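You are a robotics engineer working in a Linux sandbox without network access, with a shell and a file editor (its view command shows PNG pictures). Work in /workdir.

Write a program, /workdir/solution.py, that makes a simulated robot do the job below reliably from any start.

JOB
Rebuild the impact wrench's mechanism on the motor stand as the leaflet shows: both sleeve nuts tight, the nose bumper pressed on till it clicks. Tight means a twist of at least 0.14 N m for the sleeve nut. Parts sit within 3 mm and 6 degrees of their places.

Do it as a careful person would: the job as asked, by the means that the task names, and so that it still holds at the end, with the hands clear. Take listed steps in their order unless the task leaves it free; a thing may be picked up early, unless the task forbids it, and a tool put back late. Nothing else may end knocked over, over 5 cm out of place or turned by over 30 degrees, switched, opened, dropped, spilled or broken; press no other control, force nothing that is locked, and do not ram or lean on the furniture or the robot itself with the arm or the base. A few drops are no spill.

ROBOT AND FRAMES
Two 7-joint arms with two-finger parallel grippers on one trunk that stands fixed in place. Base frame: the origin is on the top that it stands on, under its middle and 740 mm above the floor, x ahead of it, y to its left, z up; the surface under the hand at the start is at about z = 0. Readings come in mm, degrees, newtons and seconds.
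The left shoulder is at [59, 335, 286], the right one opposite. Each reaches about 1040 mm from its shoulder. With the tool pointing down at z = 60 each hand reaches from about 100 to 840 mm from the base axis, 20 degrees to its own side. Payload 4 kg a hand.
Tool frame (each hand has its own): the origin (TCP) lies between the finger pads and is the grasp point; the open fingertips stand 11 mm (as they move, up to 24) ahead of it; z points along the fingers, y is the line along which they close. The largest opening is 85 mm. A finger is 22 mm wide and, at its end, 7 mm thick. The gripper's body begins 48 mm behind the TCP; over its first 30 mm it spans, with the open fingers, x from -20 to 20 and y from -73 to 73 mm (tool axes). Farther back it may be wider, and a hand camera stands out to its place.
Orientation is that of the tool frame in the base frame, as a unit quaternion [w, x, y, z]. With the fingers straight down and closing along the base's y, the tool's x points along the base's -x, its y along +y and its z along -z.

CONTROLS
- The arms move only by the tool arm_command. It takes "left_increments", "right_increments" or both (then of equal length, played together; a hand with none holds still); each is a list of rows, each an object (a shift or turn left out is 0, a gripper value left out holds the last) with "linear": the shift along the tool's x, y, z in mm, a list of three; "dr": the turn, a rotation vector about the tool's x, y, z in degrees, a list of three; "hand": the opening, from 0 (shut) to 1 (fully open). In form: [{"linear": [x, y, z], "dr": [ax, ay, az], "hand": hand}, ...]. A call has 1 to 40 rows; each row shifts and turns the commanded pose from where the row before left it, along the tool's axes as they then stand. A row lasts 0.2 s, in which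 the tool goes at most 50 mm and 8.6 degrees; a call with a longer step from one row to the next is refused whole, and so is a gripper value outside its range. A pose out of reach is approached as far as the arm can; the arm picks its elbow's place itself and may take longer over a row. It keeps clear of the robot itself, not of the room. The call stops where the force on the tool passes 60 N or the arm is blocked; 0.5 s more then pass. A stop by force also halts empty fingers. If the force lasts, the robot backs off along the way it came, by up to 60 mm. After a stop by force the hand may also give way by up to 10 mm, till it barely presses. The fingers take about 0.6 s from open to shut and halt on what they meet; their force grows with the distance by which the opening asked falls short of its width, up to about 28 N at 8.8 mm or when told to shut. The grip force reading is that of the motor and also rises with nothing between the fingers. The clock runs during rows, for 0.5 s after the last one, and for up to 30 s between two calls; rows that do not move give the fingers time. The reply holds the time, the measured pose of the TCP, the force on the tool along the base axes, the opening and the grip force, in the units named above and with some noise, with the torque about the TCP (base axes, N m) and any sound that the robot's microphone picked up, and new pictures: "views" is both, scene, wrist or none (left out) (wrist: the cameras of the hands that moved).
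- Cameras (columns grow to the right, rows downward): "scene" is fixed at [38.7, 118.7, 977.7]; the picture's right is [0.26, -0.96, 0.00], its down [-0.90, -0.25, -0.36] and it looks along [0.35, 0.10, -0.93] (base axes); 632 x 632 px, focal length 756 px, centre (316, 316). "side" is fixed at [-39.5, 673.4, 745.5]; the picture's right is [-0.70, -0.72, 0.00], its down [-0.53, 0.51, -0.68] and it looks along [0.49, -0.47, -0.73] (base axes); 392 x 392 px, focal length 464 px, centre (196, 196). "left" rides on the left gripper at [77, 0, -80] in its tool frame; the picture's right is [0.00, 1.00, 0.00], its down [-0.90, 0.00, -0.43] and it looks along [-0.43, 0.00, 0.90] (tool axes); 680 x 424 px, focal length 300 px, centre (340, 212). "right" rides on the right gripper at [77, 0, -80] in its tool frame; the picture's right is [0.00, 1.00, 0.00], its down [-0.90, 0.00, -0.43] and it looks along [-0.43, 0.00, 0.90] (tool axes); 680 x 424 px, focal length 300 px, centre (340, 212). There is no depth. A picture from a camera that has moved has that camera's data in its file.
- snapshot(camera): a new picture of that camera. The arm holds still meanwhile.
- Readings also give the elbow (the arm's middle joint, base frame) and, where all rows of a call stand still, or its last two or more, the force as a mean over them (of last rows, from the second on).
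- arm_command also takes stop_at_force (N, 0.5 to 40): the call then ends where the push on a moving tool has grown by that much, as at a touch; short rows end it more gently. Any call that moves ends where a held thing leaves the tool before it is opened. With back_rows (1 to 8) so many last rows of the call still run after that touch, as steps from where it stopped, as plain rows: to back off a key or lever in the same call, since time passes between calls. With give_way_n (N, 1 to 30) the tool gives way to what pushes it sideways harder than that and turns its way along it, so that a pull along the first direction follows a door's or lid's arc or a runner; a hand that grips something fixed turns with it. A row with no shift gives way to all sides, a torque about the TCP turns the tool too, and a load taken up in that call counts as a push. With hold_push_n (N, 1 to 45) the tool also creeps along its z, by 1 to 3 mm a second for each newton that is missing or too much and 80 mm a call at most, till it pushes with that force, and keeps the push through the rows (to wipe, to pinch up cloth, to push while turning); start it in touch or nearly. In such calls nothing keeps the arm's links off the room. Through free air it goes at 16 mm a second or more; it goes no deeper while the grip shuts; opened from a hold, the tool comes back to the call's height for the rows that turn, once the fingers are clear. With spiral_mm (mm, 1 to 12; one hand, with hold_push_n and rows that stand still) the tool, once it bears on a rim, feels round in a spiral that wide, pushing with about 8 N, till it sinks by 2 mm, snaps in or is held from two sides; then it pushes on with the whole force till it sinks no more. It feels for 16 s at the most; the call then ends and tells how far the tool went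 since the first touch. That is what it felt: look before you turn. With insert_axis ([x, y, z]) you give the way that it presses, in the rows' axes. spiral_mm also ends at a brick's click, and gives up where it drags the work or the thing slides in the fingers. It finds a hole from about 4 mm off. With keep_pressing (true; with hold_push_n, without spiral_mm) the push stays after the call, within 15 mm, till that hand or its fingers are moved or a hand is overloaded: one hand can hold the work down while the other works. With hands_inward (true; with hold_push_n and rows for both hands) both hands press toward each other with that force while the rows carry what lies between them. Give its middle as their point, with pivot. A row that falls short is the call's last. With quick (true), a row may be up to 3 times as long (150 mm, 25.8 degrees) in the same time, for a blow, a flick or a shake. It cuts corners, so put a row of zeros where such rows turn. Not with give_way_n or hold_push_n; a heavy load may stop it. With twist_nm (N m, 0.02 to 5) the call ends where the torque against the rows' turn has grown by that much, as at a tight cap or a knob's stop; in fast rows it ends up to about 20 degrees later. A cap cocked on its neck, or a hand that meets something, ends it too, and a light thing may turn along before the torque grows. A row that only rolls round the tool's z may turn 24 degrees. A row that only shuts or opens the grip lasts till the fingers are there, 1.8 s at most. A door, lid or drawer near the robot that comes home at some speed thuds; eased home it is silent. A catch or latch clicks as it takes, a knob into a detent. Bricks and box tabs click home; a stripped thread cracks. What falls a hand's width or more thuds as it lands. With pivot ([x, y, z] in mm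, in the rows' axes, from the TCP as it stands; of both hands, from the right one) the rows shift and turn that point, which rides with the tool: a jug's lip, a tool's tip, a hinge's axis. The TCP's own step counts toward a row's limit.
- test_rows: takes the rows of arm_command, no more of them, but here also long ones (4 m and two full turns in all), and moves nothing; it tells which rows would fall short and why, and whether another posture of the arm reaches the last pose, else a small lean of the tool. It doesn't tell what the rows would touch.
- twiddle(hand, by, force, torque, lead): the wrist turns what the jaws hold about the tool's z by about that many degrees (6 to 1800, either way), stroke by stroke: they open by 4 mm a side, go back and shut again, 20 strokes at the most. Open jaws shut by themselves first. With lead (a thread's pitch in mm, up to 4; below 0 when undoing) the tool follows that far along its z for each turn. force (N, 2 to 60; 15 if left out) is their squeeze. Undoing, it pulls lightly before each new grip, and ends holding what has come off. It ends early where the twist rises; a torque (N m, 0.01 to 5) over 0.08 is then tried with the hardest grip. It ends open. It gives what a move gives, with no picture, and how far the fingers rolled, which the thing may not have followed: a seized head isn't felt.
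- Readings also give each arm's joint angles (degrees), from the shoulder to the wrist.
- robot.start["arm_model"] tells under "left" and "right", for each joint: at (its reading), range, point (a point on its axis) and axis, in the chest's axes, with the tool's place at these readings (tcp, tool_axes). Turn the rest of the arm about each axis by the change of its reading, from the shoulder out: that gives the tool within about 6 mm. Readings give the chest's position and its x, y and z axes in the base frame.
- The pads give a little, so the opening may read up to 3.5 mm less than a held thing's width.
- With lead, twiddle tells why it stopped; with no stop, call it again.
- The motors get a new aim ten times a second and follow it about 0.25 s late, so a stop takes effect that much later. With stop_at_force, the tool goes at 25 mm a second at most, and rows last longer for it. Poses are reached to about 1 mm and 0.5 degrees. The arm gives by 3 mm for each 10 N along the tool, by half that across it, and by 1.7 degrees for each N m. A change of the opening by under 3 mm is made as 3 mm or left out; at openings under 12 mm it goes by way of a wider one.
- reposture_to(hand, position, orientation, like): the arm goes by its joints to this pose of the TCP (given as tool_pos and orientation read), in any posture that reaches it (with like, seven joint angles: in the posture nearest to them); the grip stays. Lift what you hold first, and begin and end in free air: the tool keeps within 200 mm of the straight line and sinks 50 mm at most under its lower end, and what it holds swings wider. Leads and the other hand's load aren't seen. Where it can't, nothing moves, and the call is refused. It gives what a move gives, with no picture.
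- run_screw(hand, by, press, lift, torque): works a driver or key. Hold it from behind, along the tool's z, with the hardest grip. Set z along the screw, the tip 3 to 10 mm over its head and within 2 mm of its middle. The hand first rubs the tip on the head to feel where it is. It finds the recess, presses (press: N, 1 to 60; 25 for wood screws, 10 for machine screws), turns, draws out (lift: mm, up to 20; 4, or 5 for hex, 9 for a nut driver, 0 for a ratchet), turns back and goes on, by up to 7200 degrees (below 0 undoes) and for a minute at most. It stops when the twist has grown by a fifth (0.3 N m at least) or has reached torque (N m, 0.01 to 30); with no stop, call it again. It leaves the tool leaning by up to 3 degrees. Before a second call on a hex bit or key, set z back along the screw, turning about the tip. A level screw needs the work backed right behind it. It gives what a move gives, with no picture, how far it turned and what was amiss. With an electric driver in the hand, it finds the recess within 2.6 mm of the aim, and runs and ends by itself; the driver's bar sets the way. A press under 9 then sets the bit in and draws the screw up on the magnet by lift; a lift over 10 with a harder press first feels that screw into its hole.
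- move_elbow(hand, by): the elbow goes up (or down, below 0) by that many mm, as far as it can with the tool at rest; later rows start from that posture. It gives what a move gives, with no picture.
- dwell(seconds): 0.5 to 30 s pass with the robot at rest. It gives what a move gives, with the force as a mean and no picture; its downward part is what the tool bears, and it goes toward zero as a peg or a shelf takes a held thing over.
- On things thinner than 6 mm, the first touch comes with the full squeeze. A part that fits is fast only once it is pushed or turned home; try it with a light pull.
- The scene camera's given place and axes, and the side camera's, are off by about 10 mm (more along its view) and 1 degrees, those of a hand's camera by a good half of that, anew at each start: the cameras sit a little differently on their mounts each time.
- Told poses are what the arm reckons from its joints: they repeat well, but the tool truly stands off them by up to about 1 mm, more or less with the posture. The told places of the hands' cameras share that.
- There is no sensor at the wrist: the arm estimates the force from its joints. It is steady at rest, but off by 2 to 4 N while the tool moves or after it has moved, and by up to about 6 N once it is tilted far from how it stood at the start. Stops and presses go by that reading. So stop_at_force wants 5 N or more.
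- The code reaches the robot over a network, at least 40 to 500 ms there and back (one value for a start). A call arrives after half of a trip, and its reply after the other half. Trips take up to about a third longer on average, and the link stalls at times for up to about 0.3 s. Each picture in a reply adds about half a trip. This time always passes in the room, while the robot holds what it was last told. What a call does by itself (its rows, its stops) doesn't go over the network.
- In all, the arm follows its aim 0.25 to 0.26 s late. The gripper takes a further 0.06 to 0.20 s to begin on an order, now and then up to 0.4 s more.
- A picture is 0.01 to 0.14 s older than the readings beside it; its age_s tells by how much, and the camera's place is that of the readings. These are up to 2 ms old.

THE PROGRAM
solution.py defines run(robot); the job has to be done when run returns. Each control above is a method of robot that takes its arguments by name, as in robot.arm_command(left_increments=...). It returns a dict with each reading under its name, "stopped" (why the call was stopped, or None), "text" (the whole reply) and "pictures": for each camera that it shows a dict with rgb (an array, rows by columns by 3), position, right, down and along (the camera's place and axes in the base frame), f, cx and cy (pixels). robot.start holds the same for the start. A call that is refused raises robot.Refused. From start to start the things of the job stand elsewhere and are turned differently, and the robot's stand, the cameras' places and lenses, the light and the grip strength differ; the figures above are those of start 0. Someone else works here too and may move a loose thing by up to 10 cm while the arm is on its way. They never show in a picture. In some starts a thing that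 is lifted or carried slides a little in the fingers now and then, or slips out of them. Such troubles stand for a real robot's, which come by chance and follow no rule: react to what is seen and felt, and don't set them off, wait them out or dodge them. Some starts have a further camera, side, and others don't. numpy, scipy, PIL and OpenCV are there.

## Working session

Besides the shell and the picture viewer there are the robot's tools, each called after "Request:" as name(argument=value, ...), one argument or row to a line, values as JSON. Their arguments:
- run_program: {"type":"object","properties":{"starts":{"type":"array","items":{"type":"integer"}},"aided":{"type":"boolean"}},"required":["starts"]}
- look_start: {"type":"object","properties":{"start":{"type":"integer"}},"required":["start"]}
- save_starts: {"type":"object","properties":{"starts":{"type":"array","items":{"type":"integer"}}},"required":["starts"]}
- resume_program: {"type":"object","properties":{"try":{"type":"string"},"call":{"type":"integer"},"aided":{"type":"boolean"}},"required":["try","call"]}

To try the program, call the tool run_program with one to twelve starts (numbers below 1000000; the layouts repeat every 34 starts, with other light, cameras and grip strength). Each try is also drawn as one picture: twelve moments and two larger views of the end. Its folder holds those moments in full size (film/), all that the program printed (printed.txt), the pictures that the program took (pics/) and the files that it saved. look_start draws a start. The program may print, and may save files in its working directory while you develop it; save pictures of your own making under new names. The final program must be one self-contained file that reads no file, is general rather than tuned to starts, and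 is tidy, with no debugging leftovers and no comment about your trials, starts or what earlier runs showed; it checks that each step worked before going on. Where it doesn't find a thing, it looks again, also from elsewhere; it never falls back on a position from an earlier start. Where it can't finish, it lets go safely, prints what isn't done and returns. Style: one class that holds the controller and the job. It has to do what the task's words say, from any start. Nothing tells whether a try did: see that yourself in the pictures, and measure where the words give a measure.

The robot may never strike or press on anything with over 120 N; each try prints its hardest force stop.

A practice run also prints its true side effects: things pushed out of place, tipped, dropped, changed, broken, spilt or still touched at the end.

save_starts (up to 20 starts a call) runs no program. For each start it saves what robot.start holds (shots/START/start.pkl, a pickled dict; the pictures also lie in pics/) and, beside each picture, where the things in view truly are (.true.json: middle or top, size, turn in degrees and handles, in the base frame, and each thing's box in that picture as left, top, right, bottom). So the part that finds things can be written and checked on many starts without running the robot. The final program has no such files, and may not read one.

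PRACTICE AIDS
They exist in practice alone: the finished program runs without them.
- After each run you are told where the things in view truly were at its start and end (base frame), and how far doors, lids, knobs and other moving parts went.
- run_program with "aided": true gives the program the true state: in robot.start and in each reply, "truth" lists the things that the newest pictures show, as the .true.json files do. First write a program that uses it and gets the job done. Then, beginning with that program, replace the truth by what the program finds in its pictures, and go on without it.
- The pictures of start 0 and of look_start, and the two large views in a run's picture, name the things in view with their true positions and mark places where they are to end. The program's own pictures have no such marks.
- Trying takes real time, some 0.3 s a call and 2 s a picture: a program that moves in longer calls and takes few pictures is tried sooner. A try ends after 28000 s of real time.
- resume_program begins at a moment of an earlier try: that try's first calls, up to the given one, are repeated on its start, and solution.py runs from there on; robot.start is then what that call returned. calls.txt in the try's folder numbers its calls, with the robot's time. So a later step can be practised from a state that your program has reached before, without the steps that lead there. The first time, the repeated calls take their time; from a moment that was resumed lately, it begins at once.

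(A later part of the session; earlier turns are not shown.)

```bash
cd /workdir && sed -n 1,420p src/4_job.py
```

```text
# ---------------------------------------------------------------- the job

class Mechanic:
    """Works both arms, one at a time, keeps track of the bench and carries out the leaflet's steps."""

    def __init__(self, robot):
        self.robot, self.reading, self.heard = robot, robot.start, ''
        chest = np.array(robot.start['chest position'])
        self.arms = {hand: read_arm(robot.start['arm_model'][hand], chest) for hand in SIDE}
        self.errors = {hand: (np.eye(4), np.eye(4)) for hand in SIDE}
        self.hand, self.board, self.hues, self.stand = 'left', None, None, None
        self.fixtures, self.loose, self.built = [], [], []
        self.held, self.hold = None, None  # the thing in the fingers, and its pose in the tool frame
        self.span, self.opening = 0, 0  # the fingers' width on it, and the width that lets it go
        self.leads = []  # where to look for the things whose places aren't known: kind and place, the likeliest first
        self.doubted = []  # kinds and places of the finds that came to nothing
        self.aim = self.tool()

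    # ---- readings and pictures

    def call(self, control, aim=None, **arguments):
        """Gives an order, keeps track of the pose that the arm aims at, and tells why it was stopped, if it was."""
        self.reading = getattr(self.robot, control)(**arguments)
        stopped, tool = self.reading['stopped'] or '', self.tool()
        trace(self, control, arguments, aim)  #D
        self.heard += str(self.reading.get('heard', ''))
        if stopped or aim is None or norm(tool[:3, 3] - aim[:3, 3]) > 3:
            self.aim = tool
        else:
            self.aim = nudged(aim, 0.1 * difference(tool, aim), aim[:3, 3])
        if self.held:
            self.check_grip(stopped)
        return stopped

    def check_grip(self, stopped):
        force, soft = self.sensed('gripper_force'), self.held.kind is BUMPER
        if 'left the tool' in stopped or self.width() < 3 or (soft and force < 0.7):
            self.part_with()
            raise RuntimeError('it slipped out of the fingers')
        if not soft and (force < 5 or self.width() < self.span - 3):
            raise RuntimeError('it slid in the fingers')

    def part_with(self):
        """Notes that the held thing is no longer held, and where that was."""
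        self.leads.insert(0, (self.held.kind, self.aim[:2, 3]))
        self.held = None

    def sensed(self, name):
        return np.array(self.reading[f'{self.hand}_{name}'])

    def width(self):
        return float(self.sensed('width'))

    def tool(self):
        axes = Rotation.from_quat(np.roll(self.sensed('orientation'), -1)).as_matrix()
        return self.errors[self.hand][1] @ frame(self.sensed('tool_pos'), axes)

    def camera(self):
        """The hand camera's pose in the tool frame."""
        return CAMERA @ self.errors[self.hand][0]

    def look(self):
        """A view from the hand's camera, with the fingers masked."""
        picture = self.robot.snapshot(camera=self.hand)['pictures'][self.hand]
        mount, offset = self.errors[self.hand]
        axes = Rotation.from_matrix(np.c_[picture['right'], picture['down'], picture['along']]).as_matrix()
        lens = SimpleNamespace(pose=self.camera(), f=picture['f'], centre=np.array([picture['cx'], picture['cy']]) - 0.5)
        free = np.zeros(picture['rgb'].shape[:2], np.float32)
        free[3:-3, 3:-3] = 1
        for block in gripper(round(self.width()))[0].blocks:
            grown = corners(block, 8 if self.board is None else 0.6)
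            cv2.fillConvexPoly(free, cv2.convexHull(np.int32(project(lens, grown))), 0)
        pose = offset @ frame(picture['position'], axes) @ mount
        return make_view(np.float32(picture['rgb']) / 255, pose, lens.f, lens.centre, self.hand, free)

    # ---- room to move

    def things(self):
        return [thing for thing in [self.stand, *self.built, *self.loose] if thing is not None]

    def bodies(self, skip=None):
        return [(thing.kind.shape, thing.pose) for thing in self.things() if thing is not skip]

    def summit(self):
        """The height of the highest thing."""
        return max([0] + [apply(pose, shape.rims)[:, 2].max() for shape, pose in self.bodies()])

    def floor(self, places):
        return BOARD_TOP * (beyond(self.board, BOARD_SLAB, places).max(1) < 0)

    def gaps(self, points, skip=None, most=30.0):
        """How far each point is from everything but the bench."""
        gaps = np.full(points.shape[:-1], most)
        for shape, pose in self.fixtures + self.bodies(skip):
            near = norm(points - apply(pose, shape.middle), axis=-1) < shape.reach + most
            gaps[near] = np.minimum(gaps[near], distance(shape.blocks, apply(inverse(pose), points[near])))
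        return gaps

    def bench_gaps(self, points):
        return np.minimum(points[..., 2], distance(BOARD.blocks, apply(inverse(self.board), points)))

    def clearance(self, points, skip=None):
        """How far each point is from everything. The bench, which is known best, counts as twice as far."""
        return np.minimum(2 * self.bench_gaps(points), self.gaps(points, skip, 45.0))

    def room(self, poses, width, skip=None):
        """The hand's clearance at each tool pose; the farther back from the fingertips, the more is kept in reserve."""
        points = gripper(round(width))[1]
        return (self.clearance(apply(poses, points), skip) - reserve(points)).min(-1)

    def slack(self, poses):
        return posture(self.arms[self.hand], poses)[1]

    def load(self, poses):
        """Points on the held thing, at each of these tool poses."""
        return apply(poses @ self.hold, self.held.kind.shape.rims[::3]) if self.held else apply(poses, np.zeros((1, 3)))

    def route(self, goal):
        """The corners of the lowest clear way to the goal (up, across, down), and which way round the wrist rolls."""
        start = self.aim
        lowest = max(start[2, 3], goal[2, 3], 0 if self.held or norm((goal - start)[:2, 3]) < 100 else 145)
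        for height, long_way in itertools.product(np.arange(lowest, 430, 20), (False, True)):
            top = [raised(pose, height - pose[2, 3]) for pose in (start, goal)]
            across = sweep(*top, 12, long_way)
            joints, slack = posture(self.arms[self.hand], np.r_[sweep(start, top[0], 20), across, sweep(top[1], goal, 20)])
            if slack.min() > 0 and abs(np.diff(joints, axis=0)).max() < 60:
                step = difference(*top)
                near = norm(step[:3]) < 6 and norm(step[3:]) < 6 and not long_way
                if near or min(self.room(across, self.width()).min(), self.clearance(self.load(across)).min()) > 12:
                    return top, long_way
        return None, False

    # ---- moves

    def command(self, rows, aim=None, **options):
        return self.call('arm_command', aim, **{f'{self.hand}_increments': rows}, **options)

    def follow(self, poses, **options):
        """Takes the tool through these poses, a row for each; tells why it stopped short, if it did."""
        for first in range(0, len(poses), 40):
            some = poses[first:first + 40]
            rows = [{'linear': row[:3, 3].tolist(), 'dr': Rotation.from_matrix(row[:3, :3]).as_rotvec(degrees=True).tolist()}
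                    for row in inverse(np.r_[[self.aim], some[:-1]]) @ some]
            stopped = self.command(rows, some[-1], **options)
            if stopped:
                return stopped
        return ''

    def glide(self, goal, step=30, long_way=False):
        """A straight move through free air. Fingers that merely part from something go on."""
        stopped = self.follow(sweep(self.aim, goal, step, long_way))
        if 'left the tool' in stopped:
            stopped = self.follow(sweep(self.aim, goal, step, long_way))
        if stopped:
            raise RuntimeError(stopped)

    def feel(self, goal, step):
        """A slow, straight move that ends at a touch; tells whether it did."""
        return bool(self.follow(sweep(self.aim, goal, step), stop_at_force=7))

    def swing(self, goal):
        """Goes by the joints to a pose high over the bench, ending with the elbow up."""
        told = inverse(self.errors[self.hand][1]) @ goal
        stopped = self.call('reposture_to', goal, hand=self.hand, position=told[:3, 3].tolist(),
                            orientation=np.roll(Rotation.from_matrix(told[:3, :3]).as_quat(), 1).tolist(),
                            like=posture(self.arms[self.hand], goal[None])[0][0].tolist())
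        if stopped:
            raise RuntimeError(stopped)

    def travel(self, goal):
        """Takes the tool over whatever is in the way to the goal."""
        top, long_way = self.route(goal)
        log('travel', goal[:3, 3], None if top is None else round(top[0][2, 3]), long_way)  #D
        if top is None:
            height = max(330, self.summit() + self.aim[2, 3] - self.load(self.aim)[:, 2].min() + 90)
            self.rise(height)
            self.swing(raised(goal, max(0, height - goal[2, 3])))
        else:
            self.rise(top[0][2, 3])
            self.glide(top[1], 35, long_way)
            if abs(self.sensed('joint angles')[2]) > 30:
                self.call('move_elbow', self.aim, hand=self.hand, by=100)
        if norm(self.aim[:3, 3] - goal[:3, 3]) > 1:
            self.glide(goal, 20)

    def rise(self, height):
        if height > self.aim[2, 3] + 1:
            self.glide(raised(self.aim, height - self.aim[2, 3]))

    def set_fingers(self, width):
        self.command([{'hand': float(np.clip(width / OPEN, 0, 1))}], self.aim)

    def park(self):
        """Takes the hand up and to its own side, clear of the bench and of the other hand's work."""
        sign = SIDE[self.hand]
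        aside = 410 + 90 * sign if self.stand is None else np.clip(420 + sign * self.stand.pose[1, 3], 330, 520)
        goal = frame([280, sign * aside, 380], pointing_down(90 * sign))
        if norm(self.tool()[:3, 3] - goal[:3, 3]) > 10:
            self.rise(300)
            self.swing(goal)

    def use(self, hand):
        if hand != self.hand:
            self.park()
            self.hand = hand
            self.aim = self.tool()

    def hands_for(self, place):
        """The hand on the place's side of the stand, and the other one."""
        return sorted(SIDE, key=lambda hand: SIDE[hand] * (self.stand.pose[1, 3] - place[1]))

    # ---- finding things

    def survey(self, shift=(0, 0, 0)):
        """Views of the whole bench by both hands."""
        views, lift = [], max(0, self.summit() - 125)
        for hand in ('right', 'left'):
            self.use(hand)
            self.rise(240 + lift)
            for x, y, z, yaw, pitch in SURVEY:
                place = (np.array([x, y, z + lift]) + shift) * [1, SIDE[hand], 1]
                self.swing(frame(place, pointing_down(SIDE[hand] * yaw, pitch)))
                views.append(self.look())
        return views

    def views_round(self, place):
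        """Views of a place from four sides."""
        views = []
        for yaw in SIDE[self.hand] * np.array([0, 90, 180, 270]):
            poses = np.array([frame(place, pointing_down(yaw + more, pitch)) @ frame(-CAMERA[:3, 3] - CAMERA[:3, 2] * span)
                              for span, pitch, more in itertools.product((260, 320), (0, 20, -15, 35), (0, -30, 30))])
            poses = poses[(self.slack(poses) > 5) & (self.room(poses, self.width()) > 25) & (poses[:, 2, 3] > 145)]
            with suppress(IndexError, self.robot.Refused):
                self.travel(poses[0])
                views.append(self.look())
        keep_views('round', views)  #D
        return views

    def map_bench(self):
        """Calibrates the cameras, and finds the board, what stands round it, the stand and the parts."""
        views, self.errors = adjust_views(self.survey())
        self.aim = self.errors[self.hand][1] @ self.aim
        keep_views('survey', views)  #D
        self.find_board(views)
        self.locate(views, self.board[:2, 3], 480)

    def find_board(self, views):
        poses = resting(BOARD, np.eye(3), combinations(np.arange(250, 450, 2.5), np.arange(-280, 280, 2.5)), 0)
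        pose = poses[likeness(BOARD, poses, views[::2], 32, 12).argmax()]
        self.board = fit(BOARD, pose, views, [3, 3, 0.01, 0.01, 0.01, 1])[0]
        log('board', self.board[:3, 3])  #D
        self.fixtures = fixtures(self.board, views)
        places = apply(self.board, combinations(range(-130, 131, 10), range(-350, 351, 10), [BOARD_TOP]))
        self.hues = {hand: warmth(mosaic([view for view in views if view.hand == hand], places)) for hand in SIDE}

    def missing(self):
        """The kinds of the things whose places aren't known, once for each thing."""
        wanted = [STAND] + [step.kind for step in STEPS]
        for thing in self.things() + [self.held] * bool(self.held):
            wanted.remove(thing.kind)
        return wanted

    def weigh(self, kind, pose, views, reaches=(2, 1.5, 1), others=(), doubt=None):
        """A thing fitted to the views near this pose, with the merit of the fit."""
        shape = kind.shape
        near = views_of(apply(pose, shape.middle), views)
        if not near:
            return SimpleNamespace(kind=kind, pose=pose, views=[], merit=0)
        doubt = doubt or ([3, 3, 0.2, 0.05, 0.05, 8] if tilt_of(pose) < 2 else [3, 3, 1.5, 6, 6, 8])
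        pose, share = fit(shape, pose, near, doubt, reaches, others)
        core = apply(pose, shape.core)
        hue = np.median([warmth(lookup(view.image, project(view, core))) - self.hues[view.hand] for view in near])
        merit = likeness(shape, pose[None], near)[0] + share - np.clip(max(kind.hue[0] - hue, hue - kind.hue[1]), 0, 0.25)
        return SimpleNamespace(kind=kind, pose=pose, views=[], merit=merit)

    def suspicion(self, thing):
        """What it counts against a find that others in the same place have come to nothing."""
        return 0.08 * sum(norm(place - thing.pose[:3, 3]) < kind.shape.reach for kind, place in self.doubted if kind is thing.kind)

    def candidates(self, kind, views, centre, radius):
        """The likeliest things of this kind round a place."""
        shape, large = kind.shape, kind.shape.reach > 40
        low, high = np.maximum(centre - radius, [50, -750]), np.minimum(centre + radius, [620, 750])
        if large:
            places = combinations(*(np.arange(a, b, 5 if shape.reach > 50 else 3.5) for a, b in zip(low, high)))
            places = places[beyond(self.board, BOARD_SLAB, places).max(1) < (30 if radius < 500 and not self.stand else 200)]
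        else:
            places = busy_places(views, low, high, shape.reach)
        slabs = [(self.board, BOARD_SLAB)]
        if self.stand and kind is not STAND:
            slabs += [(self.stand.pose, STAND_FOOT), (self.stand.pose, STAND_PLATE)]
        poses = likeliest(shape, rest_poses(kind, places, slabs), list(map(coarse, views)) if large else views)
        others = [] if kind is STAND else self.bodies()
        for other, pose in others + self.fixtures:
            poses = poses[distance(other.blocks, apply(inverse(pose) @ poses, shape.core[:20])).min(1) > -1.5]
        found = []
        while len(poses) and len(found) < 12:
            close = frame(combinations(np.arange(-3, 3.1), np.arange(-3, 3.1), [0])) @ poses[0]
            pose = close[likeness(shape, close, views).argmax()]
            thing = self.weigh(kind, pose, views, (4, 3, 2, 1.5, 1) if large else (2, 1.5, 1), others)
            rims = apply(thing.pose, shape.rims)
            afloat = min([self.bench_gaps(rims).min()] + [distance(other.blocks, apply(inverse(at), rims)).min() for other, at in others])
            thing.merit -= 0.06 * np.clip(abs(afloat) - 1, 0, 5) + 0.2 * (tilt_of(thing.pose) / 180) ** 2 + self.suspicion(thing)
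            found.append(thing)
            middles = apply(poses, shape.middle)
            apart = norm(middles - middles[0], axis=1) > max(5, 0.3 * shape.reach)
            poses = poses[apart | (poses[:, :3, 2] @ poses[0, :3, 2] < 0.9)]
        return found

    def locate(self, views, centre, radius, only=None, lowest=SURE):
        """Looks for the missing things round a place. The plainest are taken first, and their edges blanked for the rest."""
        rest = list(views)
        for least in (0.9, 0.7, lowest):
            kinds = {kind.name: kind for kind in self.missing() if only is None or kind is only}.values()
            if not kinds:
                return
            leaflet = [body for body in self.fixtures if body[0] is LEAFLET]
            for k, view in enumerate(views):
                rest[k] = without(view, self.bodies() + [(BOARD, self.board)] * (least < 0.9), leaflet)
            found = [thing for kind in kinds for thing in self.candidates(kind, rest, centre, radius)]
            for thing in sorted(found, key=lambda thing: -thing.merit):
                if thing.merit > least and thing.kind in self.missing() and not any(overlapping(thing, other) for other in self.things()):
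                    self.admit(thing, views)
                elif least == lowest and thing.kind in self.missing():
                    log('  not', thing.kind.name, apply(thing.pose, thing.kind.shape.middle).round(1), round(tilt_of(thing.pose)), round(thing.merit, 2)) if thing.merit > 0.2 else 0  #D
                    self.leads.append((thing.kind, thing.pose[:2, 3]))

    def admit(self, thing, views):
        """Adds a found thing to those known. Its pins tell which way round the stand is."""
        log('found', thing.kind.name, apply(thing.pose, thing.kind.shape.middle).round(1), round(tilt_of(thing.pose)), round(thing.merit, 2))  #D
        near = views_of(apply(thing.pose, thing.kind.shape.middle), views, 10)
        thing.views = near[:3]
        if thing.kind is STAND:
            turned = self.weigh(STAND, thing.pose @ frame(axes=turn(Z, 180)), views)
            self.stand = max(thing, turned, key=lambda stand: fit(PIN_HEADS, stand.pose, near, [0.3] * 6, (1.5, 1))[1])
        else:
            self.loose.append(thing)

    def on_stand(self, step, views):
        """The step's part as the views show it best on its way down to its place."""
        heights = {step.place[2], step.place[2] + step.proud, *(gate - 1.5 for gate in step.gates)}
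        poses = [self.stand.pose @ frame((*step.place[:2], height)) for height in sorted(heights)]
        rest, found = [without(view, self.bodies()) for view in views], []
        for pose in poses:
            part, alone = (self.weigh(step.kind, pose, some, others=self.bodies(), doubt=[0.7, 0.7, 1.5, 0.3, 0.3, 4])
                           for some in (views, rest))
            part.merit = (part.merit + alone.merit) / 2 - self.suspicion(part)
            found.append(part)
        log('on stand', [(round(float((inverse(self.stand.pose) @ thing.pose)[2, 3]) - step.place[2], 1), round(float(thing.merit), 2)) for thing in found])  #D
        return max(found, key=lambda thing: thing.merit + 0.1 * self.in_place(thing, step))

    def in_place(self, thing, step):
        """Whether the thing sits in the step's place, or would with only its screwing or pressing left to do."""
        offset = difference(inverse(self.stand.pose) @ thing.pose, frame(step.place))
        period = thing.kind.period
        turned = abs((offset[5] + period / 2) % period - period / 2) if period else 0
        return norm(offset[:2]) < 2.5 and -2.5 < offset[2] < 2.5 + step.proud and tilt_of(thing.pose) < 5 and turned < 5

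    def search_leads(self, step, lowest):
        """Looks from close by round the likeliest places of a missing part."""
        places = [place for kind, place in self.leads if kind is step.kind]
        self.leads = [lead for lead in self.leads if lead[0] is not step.kind]
        for _ in range(3):
            if places and step.kind in self.missing():
                centre = places[0]
                places = [place for place in places if norm(place - centre) > 80]
                self.use(self.hands_for(centre)[0])
                near_stand = norm(centre - self.stand.pose[:2, 3]) < 70
                views = self.views_round(np.r_[centre, (self.stand.pose[2, 3] + step.place[2]) * near_stand])
                if views and near_stand:
                    part = self.on_stand(step, views)
                    self.loose += [part] * bool(part.merit > SEEN + 0.1 * (not self.in_place(part, step)))
                if views:
                    self.locate(views, centre, 150, step.kind, lowest)

    def search(self, step):
        """Looks for the step's part if its place isn't known: where it is likeliest, then all over the bench."""
        for shift, lowest in ((None, SURE), ((25, 30, 0), 0.42), ((-10, -25, 10), 0.33)):
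            if shift and (self.stand is None or step.kind in self.missing()):
                views = self.survey(shift)
                keep_views('again', views)  #D
                known, self.loose, self.leads = self.loose, [], []
                self.locate(views, self.board[:2, 3], 700)
                for thing in known:
                    if thing.kind in self.missing() and not any(overlapping(thing, other) for other in self.things()):
                        self.loose.append(thing)
            if self.stand:
                self.search_leads(step, lowest)
        if self.stand is None or step.kind not in [thing.kind for thing in self.loose]:
            raise LookupError('not found: ' + ', '.join(kind.name for kind in self.missing()))

    # ---- planning grips

    def placings(self, step, grip):
        """Poses of the part on the stand, turned in each way that fits, and how good each is with this grip."""
        poses = frame(step.place, turn(Z, np.arange(0, 360, step.kind.period or 5)))
        tools = self.stand.pose @ poses @ grip
        room = np.minimum(self.room(tools, step.kind.width), self.room(tools, step.kind.width + 7))
        slack = np.minimum(self.slack(tools), self.slack(raised(tools, step.gates[0] + 40 - step.place[2])))
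        return poses, np.where(slack > 3, np.minimum(room, 12) + 0.01 * np.minimum(slack, 40), -99)

    def free_spots(self, thing, lean):
        """Roomy places on the hand's side of the board or table, where the thing could be put; the best first."""
        spread = thing.kind.shape.reach if lean > 80 else norm(thing.kind.shape.rims[:, :2], axis=1).max()
        places = combinations(range(200, 520, 20), range(-600, 600, 20))
        places = places[SIDE[self.hand] * (places[:, 1] - self.stand.pose[1, 3]) > -90]
        out = beyond(self.board, BOARD_SLAB, places).max(1)
        spots = np.c_[places, self.floor(places)]
        free = np.minimum(self.gaps(spots + 5 * Z, thing, 200.0) - spread, 130 if lean > 80 else 55)
        reach = self.slack(frame(spots + 20 * Z, pointing_down(0)))
        keep = ((out < -spread - 15) | (out > spread + 35)) & (free > 20) & (reach > 8)
        return spots[keep][np.argsort((0.08 * norm(places - thing.pose[:2, 3], axis=1) - free)[keep])[:10]]

    def staging(self, thing, grip, width):
        """A tool pose that puts the thing, held like this, down on a free spot; None if there is none."""
        shape = thing.kind.shape
        leans = leanings(thing)
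        leans = leans[headroom(shape, grip, width, leans) > 3]
```

```bash
cd /workdir && sed -n 421,900p src/4_job.py
```

```text
        for lean, spot in ((lean, spot) for lean in leans for spot in self.free_spots(thing, lean)):
            tools = frame(spot, turn(Z, np.arange(0, 360, 20))) @ leant(shape, grip, lean) @ grip
            slack = np.minimum(self.slack(tools), self.slack(raised(tools, 80)))
            if slack.max() > 10:
                tools, slack = tools[slack > 10], slack[slack > 10]
                room = np.minimum.reduce([self.room(backed(tools, way), width + 8, thing) for way in (0, 30)])
                if room.max() > 3:
                    return tools[np.argmax(np.minimum(room, 10) + 0.02 * slack)]
        return None

    def usable(self, thing, width, grips, merits):
        """Plans for the best of these grips that the arm reaches and the hand has room for."""
        tools = thing.pose @ grips
        slack = np.minimum.reduce([self.slack(backed(tools, way)) for way in (0, STANDOFF)] + [self.slack(raised(tools, 50))])
        merits = merits + 0.05 * np.minimum(slack, 40)
        order = np.array([k for k in np.argsort(-merits) if slack[k] > 3], int)
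        for first, opening in itertools.product(range(0, len(order), 100), (width + 12, width + 7)):
            some = order[first:first + 100]
            some = some[distance(thing.kind.shape.blocks, apply(grips[some], gripper(round(width + 4))[1])).min(1) > 0.7]
            room = np.minimum.reduce([self.room(backed(tools[some], way), size, thing)
                                      for way, size in ((0, width), (0, opening), (15, opening), (STANDOFF, opening))])
            if room.max(initial=0) > 2.5:
                return [SimpleNamespace(pose=thing.pose, grip=grips[k], width=width, opening=opening, merit=merits[k] + min(free, 8))
                        for k, free in zip(some, room) if free > 2.5]
        return []

    def square_plan(self, thing, step):
        """The best grip from straight above that also serves to put the part on; None if there is none."""
        kind = thing.kind
        rows = combinations(range(0, 360, 10), [0], [8 * (kind is SUN)], [kind.tip], [0])
        plans = self.usable(thing, kind.width, grip_poses(rows, kind.width), 0) if tilt_of(thing.pose) < 2 else []
        for plan in plans if kind.period else ():
            plan.merit += self.placings(step, plan.grip)[1].max()
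        return max((plan for plan in plans if plan.merit > 0), key=lambda plan: plan.merit, default=None)

    def slanting_plan(self, thing):
        """The best grip by which the thing can be stood on a free spot; None if there is none."""
        plans, poses = [], [thing.pose]
        if thing.kind in REVERSIBLE and tilt_of(thing.pose) > 60:
            poses.append(thing.pose @ frame(2 * thing.kind.shape.middle, turn(X, 180)))
        for thing.pose in poses:
            for width, grips, merits in slanting_grips(thing):
                plans += self.usable(thing, width, grips, merits)
        plans = sorted(plans, key=lambda plan: -plan.merit)[:20]
        return next((plan for plan in plans if self.staging(thing, plan.grip, plan.width) is not None), None)

    def plan_pick(self, thing, step):
        """Chooses the hand and the grip for the thing."""
        for hand in self.hands_for(thing.pose[:2, 3]):
            self.use(hand)
            square = self.square_plan(thing, step)
            plan = square or self.slanting_plan(thing)
            if plan:
                thing.pose, plan.square = plan.pose, bool(square)
                log('plan', thing.kind.name, self.hand, plan.square, 'pitch', round(180 - tilt_of(plan.grip)), 'pick', round(180 - tilt_of(thing.pose @ plan.grip)), 'w', plan.width, plan.opening, 'merit', round(plan.merit, 1))  #D
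                return plan
        self.doubt(thing)
        raise RuntimeError('neither hand can get at it')

    # ---- picking up and putting down

    def miss(self, thing):
        """Marks the thing as one that has to be found again."""
        self.loose = [other for other in self.loose if other is not thing]
        self.leads.insert(0, (thing.kind, thing.pose[:2, 3]))

    def doubt(self, thing):
        self.miss(thing)
        self.doubted.append((thing.kind, thing.pose[:3, 3]))

    def nearest(self, step):
        """The loose part for this step that is nearest to its place."""
        place = apply(self.stand.pose, np.array(step.place))
        return min((thing for thing in self.loose if thing.kind is step.kind), key=lambda thing: norm(thing.pose[:3, 3] - place))

    def sight(self, thing):
        """Looks at a loose thing from close by and corrects its pose; tells how far off that was."""
        view, kind, before, others = self.look(), thing.kind, thing.pose, self.bodies(thing)
        upright = tilt_of(before) < 2
        yaws = np.arange(-kind.period / 2, kind.period / 2, 6) if upright and kind.period else [0]
        poses = nudged(before, combinations(range(-12, 13), range(-12, 13), [0], [0], [0], yaws), before[:3, 3])
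        here, there = (self.weigh(kind, pose, [view], (3, 2, 1.5, 1, 1), others)
                       for pose in (before, poses[likeness(kind.shape, poses, [view]).argmax()]))
        seen = there if there.merit > here.merit + 0.04 else here
        log('sight', kind.name, difference(seen.pose, before), round(here.merit, 2), round(there.merit, 2))  #D
        show('sight', view, [(kind.shape, seen.pose)])  #D
        if seen.merit < 0.42 - self.suspicion(thing):
            self.doubt(thing)
            raise RuntimeError('it is no longer where it was')
        off = norm(apply(seen.pose, kind.shape.rims) - apply(before, kind.shape.rims), axis=1).max()
        thing.views = [view] + thing.views[:3] * bool(off < 4)
        thing.pose = seen.pose if upright else self.weigh(kind, seen.pose, thing.views, others=others).pose
        return off

    def grasp(self, step):
        """Closes the fingers on the step's part; tells whether they hold it from straight above."""
        for _ in range(3):
            thing = self.nearest(step)
            plan = self.plan_pick(thing, step)
            self.set_fingers(plan.opening)
            self.travel(backed(thing.pose @ plan.grip, STANDOFF))
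            if self.sight(thing) < 4:
                break
        self.miss(thing)
        self.opening = plan.width + 7
        self.glide(backed(thing.pose @ plan.grip, 22), 15)
        if self.feel(thing.pose @ plan.grip, 3):
            raise RuntimeError('the fingers met something on their way down')
        self.set_fingers(BUMPER_SQUASHED if thing.kind is BUMPER else 0)
        if self.sensed('gripper_force') < 0.7 or (thing.kind is not BUMPER and abs(self.width() - plan.width + 1) > 3.5):
            self.doubt(thing)
            raise RuntimeError('the fingers closed on something else')
        self.held, self.hold, self.span = thing, centred(inverse(self.tool()) @ thing.pose), self.width()
        self.inspect(self.look(), [1.5, 0.5, 0.05, 0.1, 0.1, 3] if plan.square else [1.5, 0.5, 1, 0.1, 2, 2])
        return plan.square

    def inspect(self, view, doubt, may_have_slid=False):
        """Measures how the held thing sits between the fingers, unless they squash it out of shape."""
        if self.held.kind is BUMPER:
            return
        shape, tool = self.held.kind.shape, self.tool()
        own = [view._replace(pose=self.camera())]
        others = [(other, inverse(tool) @ pose) for other, pose in self.bodies()]
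        hold, share = fit(shape, self.hold, own, doubt, (3, 2, 1.5, 1, 1), others)
        log('in hand', difference(hold, self.hold), round(share, 2))  #D
        if may_have_slid:
            tips = fingertip(self.width())
            overlap = tips - apply(self.hold, shape.rims)[:, 2].min()
            ways, swings = combinations(np.arange(0, min(overlap, 30)), range(-30, 31, 3)).T
            poses = nudged(self.hold, np.c_[np.outer(ways, -tool[2, :3]), np.outer(swings, Y)], Z * (tips - 6))
            slid, slid_share = fit(shape, poses[likeness(shape, poses, own).argmax()], own, [1, 0.3, 2, 0.1, 3, 3], (2, 1.5, 1), others)
            log('  slid?', difference(slid, self.hold), round(slid_share, 2), slid_share > 1.5 * share + 0.12)  #D
            if slid_share > 1.5 * share + 0.12:
                hold = slid
        self.hold = hold
        true_hold(self)  #D
        show('hand', own[0], [(shape, hold)], others)  #D

    def fetch(self, step):
        """Takes the step's part up from straight above. Where it can't be taken so, it is first stood on a free spot."""
        for _ in range(4):
            square = self.grasp(step)
            self.glide(raised(self.aim, 45 if step.kind is NUT and square else 20), 8)
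            if square:
                return
            self.set_down()
        raise RuntimeError('it will not stand for a grip from above')

    def free_pose(self):
        """A tool pose that puts the held thing down on a free spot."""
        goal = self.staging(self.held, inverse(self.hold), self.opening - 7)
        if goal is None:
            raise RuntimeError('there is no free spot to put it down')
        return goal

    def set_down(self):
        """Stands the held thing on a free spot, and lets go."""
        thing, shape = self.held, self.held.kind.shape
        goal = self.free_pose()
        self.travel(raised(goal, 20))
        pose = goal @ self.hold
        self.inspect(self.look(), [0.5, 0.3, 0.5, 0.1, 2, 1], True)
        goal = pose @ inverse(self.hold)
        self.glide(raised(goal, 12))
        self.feel(raised(goal, -6), 1.5)
        self.release()
        if tilt_of(pose) < 80:
            place = apply(pose, shape.middle)[None, :2]
            upright = Rotation.align_vectors([Z], [pose[:3, 2]])[0].as_matrix() @ pose[:3, :3]
            pose = resting(shape, upright, place, self.floor(place))[0]
        thing.pose, thing.views = pose, []
        self.loose.append(thing)

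    def release(self):
        """Opens the fingers and draws them back."""
        if self.held:
            self.part_with()
        if self.width() < self.opening - 2:
            self.set_fingers(self.opening)
        if self.aim[2, 3] < 240:
            self.glide(backed(self.aim, 45), 9)

    def let_go(self):
        """Lowers whatever is still in the fingers, however it hangs there, onto the bench, and takes the hand away."""
        if self.held and self.gaps(self.load(self.aim)).min() > 3:
            self.span = self.width()
            path = sweep(self.aim, self.grounded(), 10)
            if min(self.gaps(self.load(path)).min(), self.room(path, self.span).min()) < 2:
                self.travel(raised(self.free_pose(), 30))
            self.feel(raised(self.grounded(), -4), 3)
        self.release()

    def grounded(self):
        """The tool pose straight below, at which the held thing reaches the bench."""
        load = self.load(self.aim)
        return raised(self.aim, -(load[:, 2] - self.floor(load[:, :2])).min())

    # ---- putting on

    def check_stand(self, view):
        """Corrects the stand's pose, and with it those of the parts on it, by a close view."""
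        others = self.bodies(self.stand) + [(self.held.kind.shape, self.tool() @ self.hold)]
        before = self.stand.pose
        pose, share = fit(STAND.shape, before, [view], [2, 2, 0.05, 0.05, 0.05, 2], (4, 3, 2, 1.5, 1, 1), others)
        log('stand', difference(pose, before), round(share, 2))  #D
        show('stand', view, [(STAND.shape, pose)], others)  #D
        if share < 0.25:
            found = self.candidates(STAND, self.views_round(before[:3, 3] + 50 * Z), before[:2, 3], 130)
            pose = max(found, key=lambda stand: stand.merit).pose
            pose = pose @ frame(axes=turn(Z, 180.0 * (pose[:3, 0] @ before[:3, 0] < 0)))
            log('stand again', difference(pose, before), max(stand.merit for stand in found))  #D
        for thing in [self.stand] + self.built:
            thing.pose = pose @ inverse(before) @ thing.pose

    def height(self):
        """How high the held part's base is over the stand's."""
        return (inverse(self.stand.pose) @ self.tool() @ self.hold)[2, 3]

    def over(self, place, height):
        """The tool pose that holds the part at this height over its place."""
        return self.stand.pose @ raised(place, height - place[2, 3]) @ inverse(self.hold)

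    def line_up(self, place, height):
        """Holds the part over its place, and measures both anew."""
        self.travel(self.over(place, height))
        view = self.look()
        self.inspect(view, [1, 0.5, 0.05, 0.1, 0.1, 3], True)
        if tilt_of(self.hold) < 172:
            raise RuntimeError('it hangs askew in the fingers')
        self.check_stand(view)

    def lower(self, step, place):
        """Lowers the part, feeling for its way where it catches; tells whether it went on."""
        rest, heights = step.place[2] + step.proud, [step.gates[0] + 7]
        while heights[-1] > rest - 3:
            heights.append(heights[-1] - (1.5 if any(-3 < heights[-1] - gate < 7 for gate in (*step.gates, rest)) else 4))
        self.travel(self.over(place, heights[0]))
        self.follow(np.array([self.over(place, height) for height in heights[1:]]), stop_at_force=7)
        log('down at', round(self.height() - rest, 1))  #D
        before = np.inf
        while rest + 2.5 < self.height() < before - 1:
            before = self.height()
            self.command([{}] * 3, hold_push_n=8, spiral_mm=3)
            log('spiral', round(self.height() - rest, 1), self.reading['stopped'])  #D
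        return self.height() < max(rest + 2.5, step.gates[-1] - 5)

    def insert(self, step):
        """Brings the held part to its place on the stand."""
        poses, merits = self.placings(step, inverse(self.hold))
        place, hover = poses[merits.argmax()], step.gates[0] + 8
        log('placing', round(np.degrees(np.arctan2(place[1, 0], place[0, 0]))), round(merits.max(), 1))  #D
        clear = max(hover + 17, self.summit() - self.stand.pose[2, 3] + 20)
        self.line_up(place, clear)
        if self.feel(self.over(place, hover), 4):
            self.glide(self.over(place, clear))
            raise RuntimeError('it meets the stand too early')
        for _ in range(3):
            self.line_up(place, hover)
            if self.lower(step, place):
                return
            self.glide(raised(self.aim, hover - self.height()), 6)
        self.glide(raised(self.aim, clear - self.height()))
        raise RuntimeError('it will not go on')

    def tighten(self, step):
        """Screws the held nut down till it is tight."""
        self.part_with()
        if tilt_of(self.aim) < 178.5:
            self.set_fingers(self.opening)
            upright = Rotation.align_vectors([-Z], [self.aim[:3, 2]])[0].as_matrix() @ self.aim[:3, :3]
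            self.glide(frame([*apply(self.stand.pose, np.array(step.place))[:2], self.aim[2, 3]], upright))
        for _ in range(7):
            stopped = self.call('twiddle', hand=self.hand, by=1800, torque=NUT_TWIST, lead=NUT_LEAD)
            log('twiddle', round(self.height() - step.place[2], 1), stopped)  #D
            if 'twist' in stopped and self.height() < step.place[2] + 3:
                return
            if stopped:
                self.call('twiddle', hand=self.hand, by=-540, lead=-NUT_LEAD)
                raise RuntimeError('it does not run down its thread: ' + stopped)
        raise RuntimeError('it does not come tight')

    def press(self, step):
        """Presses the bumper down with the fingertips; tells whether it has clicked."""
        width = 33
        reach = frame(Z * (step.kind.shape.rims[:, 2].max() + fingertip(width)), pointing_down(0))
        poses, merits = self.placings(step, reach)
        for attempt in range(3):
            sector = np.arange(len(poses)) * 6 // len(poses) % 3 == attempt
            tool = self.stand.pose @ poses[sector][merits[sector].argmax()] @ reach
            self.set_fingers(width)
            self.travel(raised(tool, 25))
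            self.feel(raised(tool, -2), 1.5)
            log('touch', round(self.tool()[2, 3] - tool[2, 3], 1))  #D
            self.command([{}] * 8, hold_push_n=26)
            log('pressed', round(self.tool()[2, 3] - tool[2, 3], 1), self.heard)  #D
            self.glide(raised(tool, 45), 9)
            self.set_fingers(self.opening)
            if 'snap' in self.heard or 'click' in self.heard:
                return True
        return False

    def put_on(self, step):
        """Does one step of the leaflet from wherever its part is now, and checks it."""
        part = self.nearest(step)
        there = self.in_place(part, step)
        if not there:
            self.fetch(step)
            self.insert(step)
        elif step.kind is NUT:
            self.grasp(step)
        if self.held:
            if step.kind is NUT:
                self.tighten(step)
            self.release()
            view = self.look()
            part = self.on_stand(step, [view])
            show('sits', view, [(step.kind.shape, part.pose)], self.bodies())  #D
            if part.merit < SEEN or not self.in_place(part, step):
                raise RuntimeError('it is not seen in its place')
        self.miss(part)
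        if step.kind is BUMPER and not self.press(step):
            self.doubt(part)
            raise RuntimeError('it has not clicked')
        part.pose = self.stand.pose @ frame(step.place)
        self.built.append(part)

    def carry_out(self, step):
        """Tries the step till it has worked; tells whether it has."""
        log('\n=====', step.kind.name)  #D
        self.heard = ''
        for attempt in range(12):
            try:
                if attempt:
                    self.let_go()
                if self.board is None:
                    self.map_bench()
                self.search(step)
                self.put_on(step)
                return True
            except (RuntimeError, ValueError, self.robot.Refused) as trouble:
                print(f'{step.kind.name}: {trouble}')
                log('!!!', trouble, traceback.format_exc() if isinstance(trouble, ValueError) else '')  #D
            except LookupError as trouble:
                print(trouble)
                log(traceback.format_exc())  #D
                break
        return False

    def run(self):
        done = len(list(itertools.takewhile(self.carry_out, STEPS)))
        for tidy in (self.let_go, self.park):
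            try:
                tidy()
            except (RuntimeError, self.robot.Refused) as trouble:
                print(f'while taking the hand away: {trouble}')
        print('Done.' if done == len(STEPS) else 'Not put on: ' + ', '.join(step.kind.name for step in STEPS[done:]))


def run(robot):
    Mechanic(robot).run()
```

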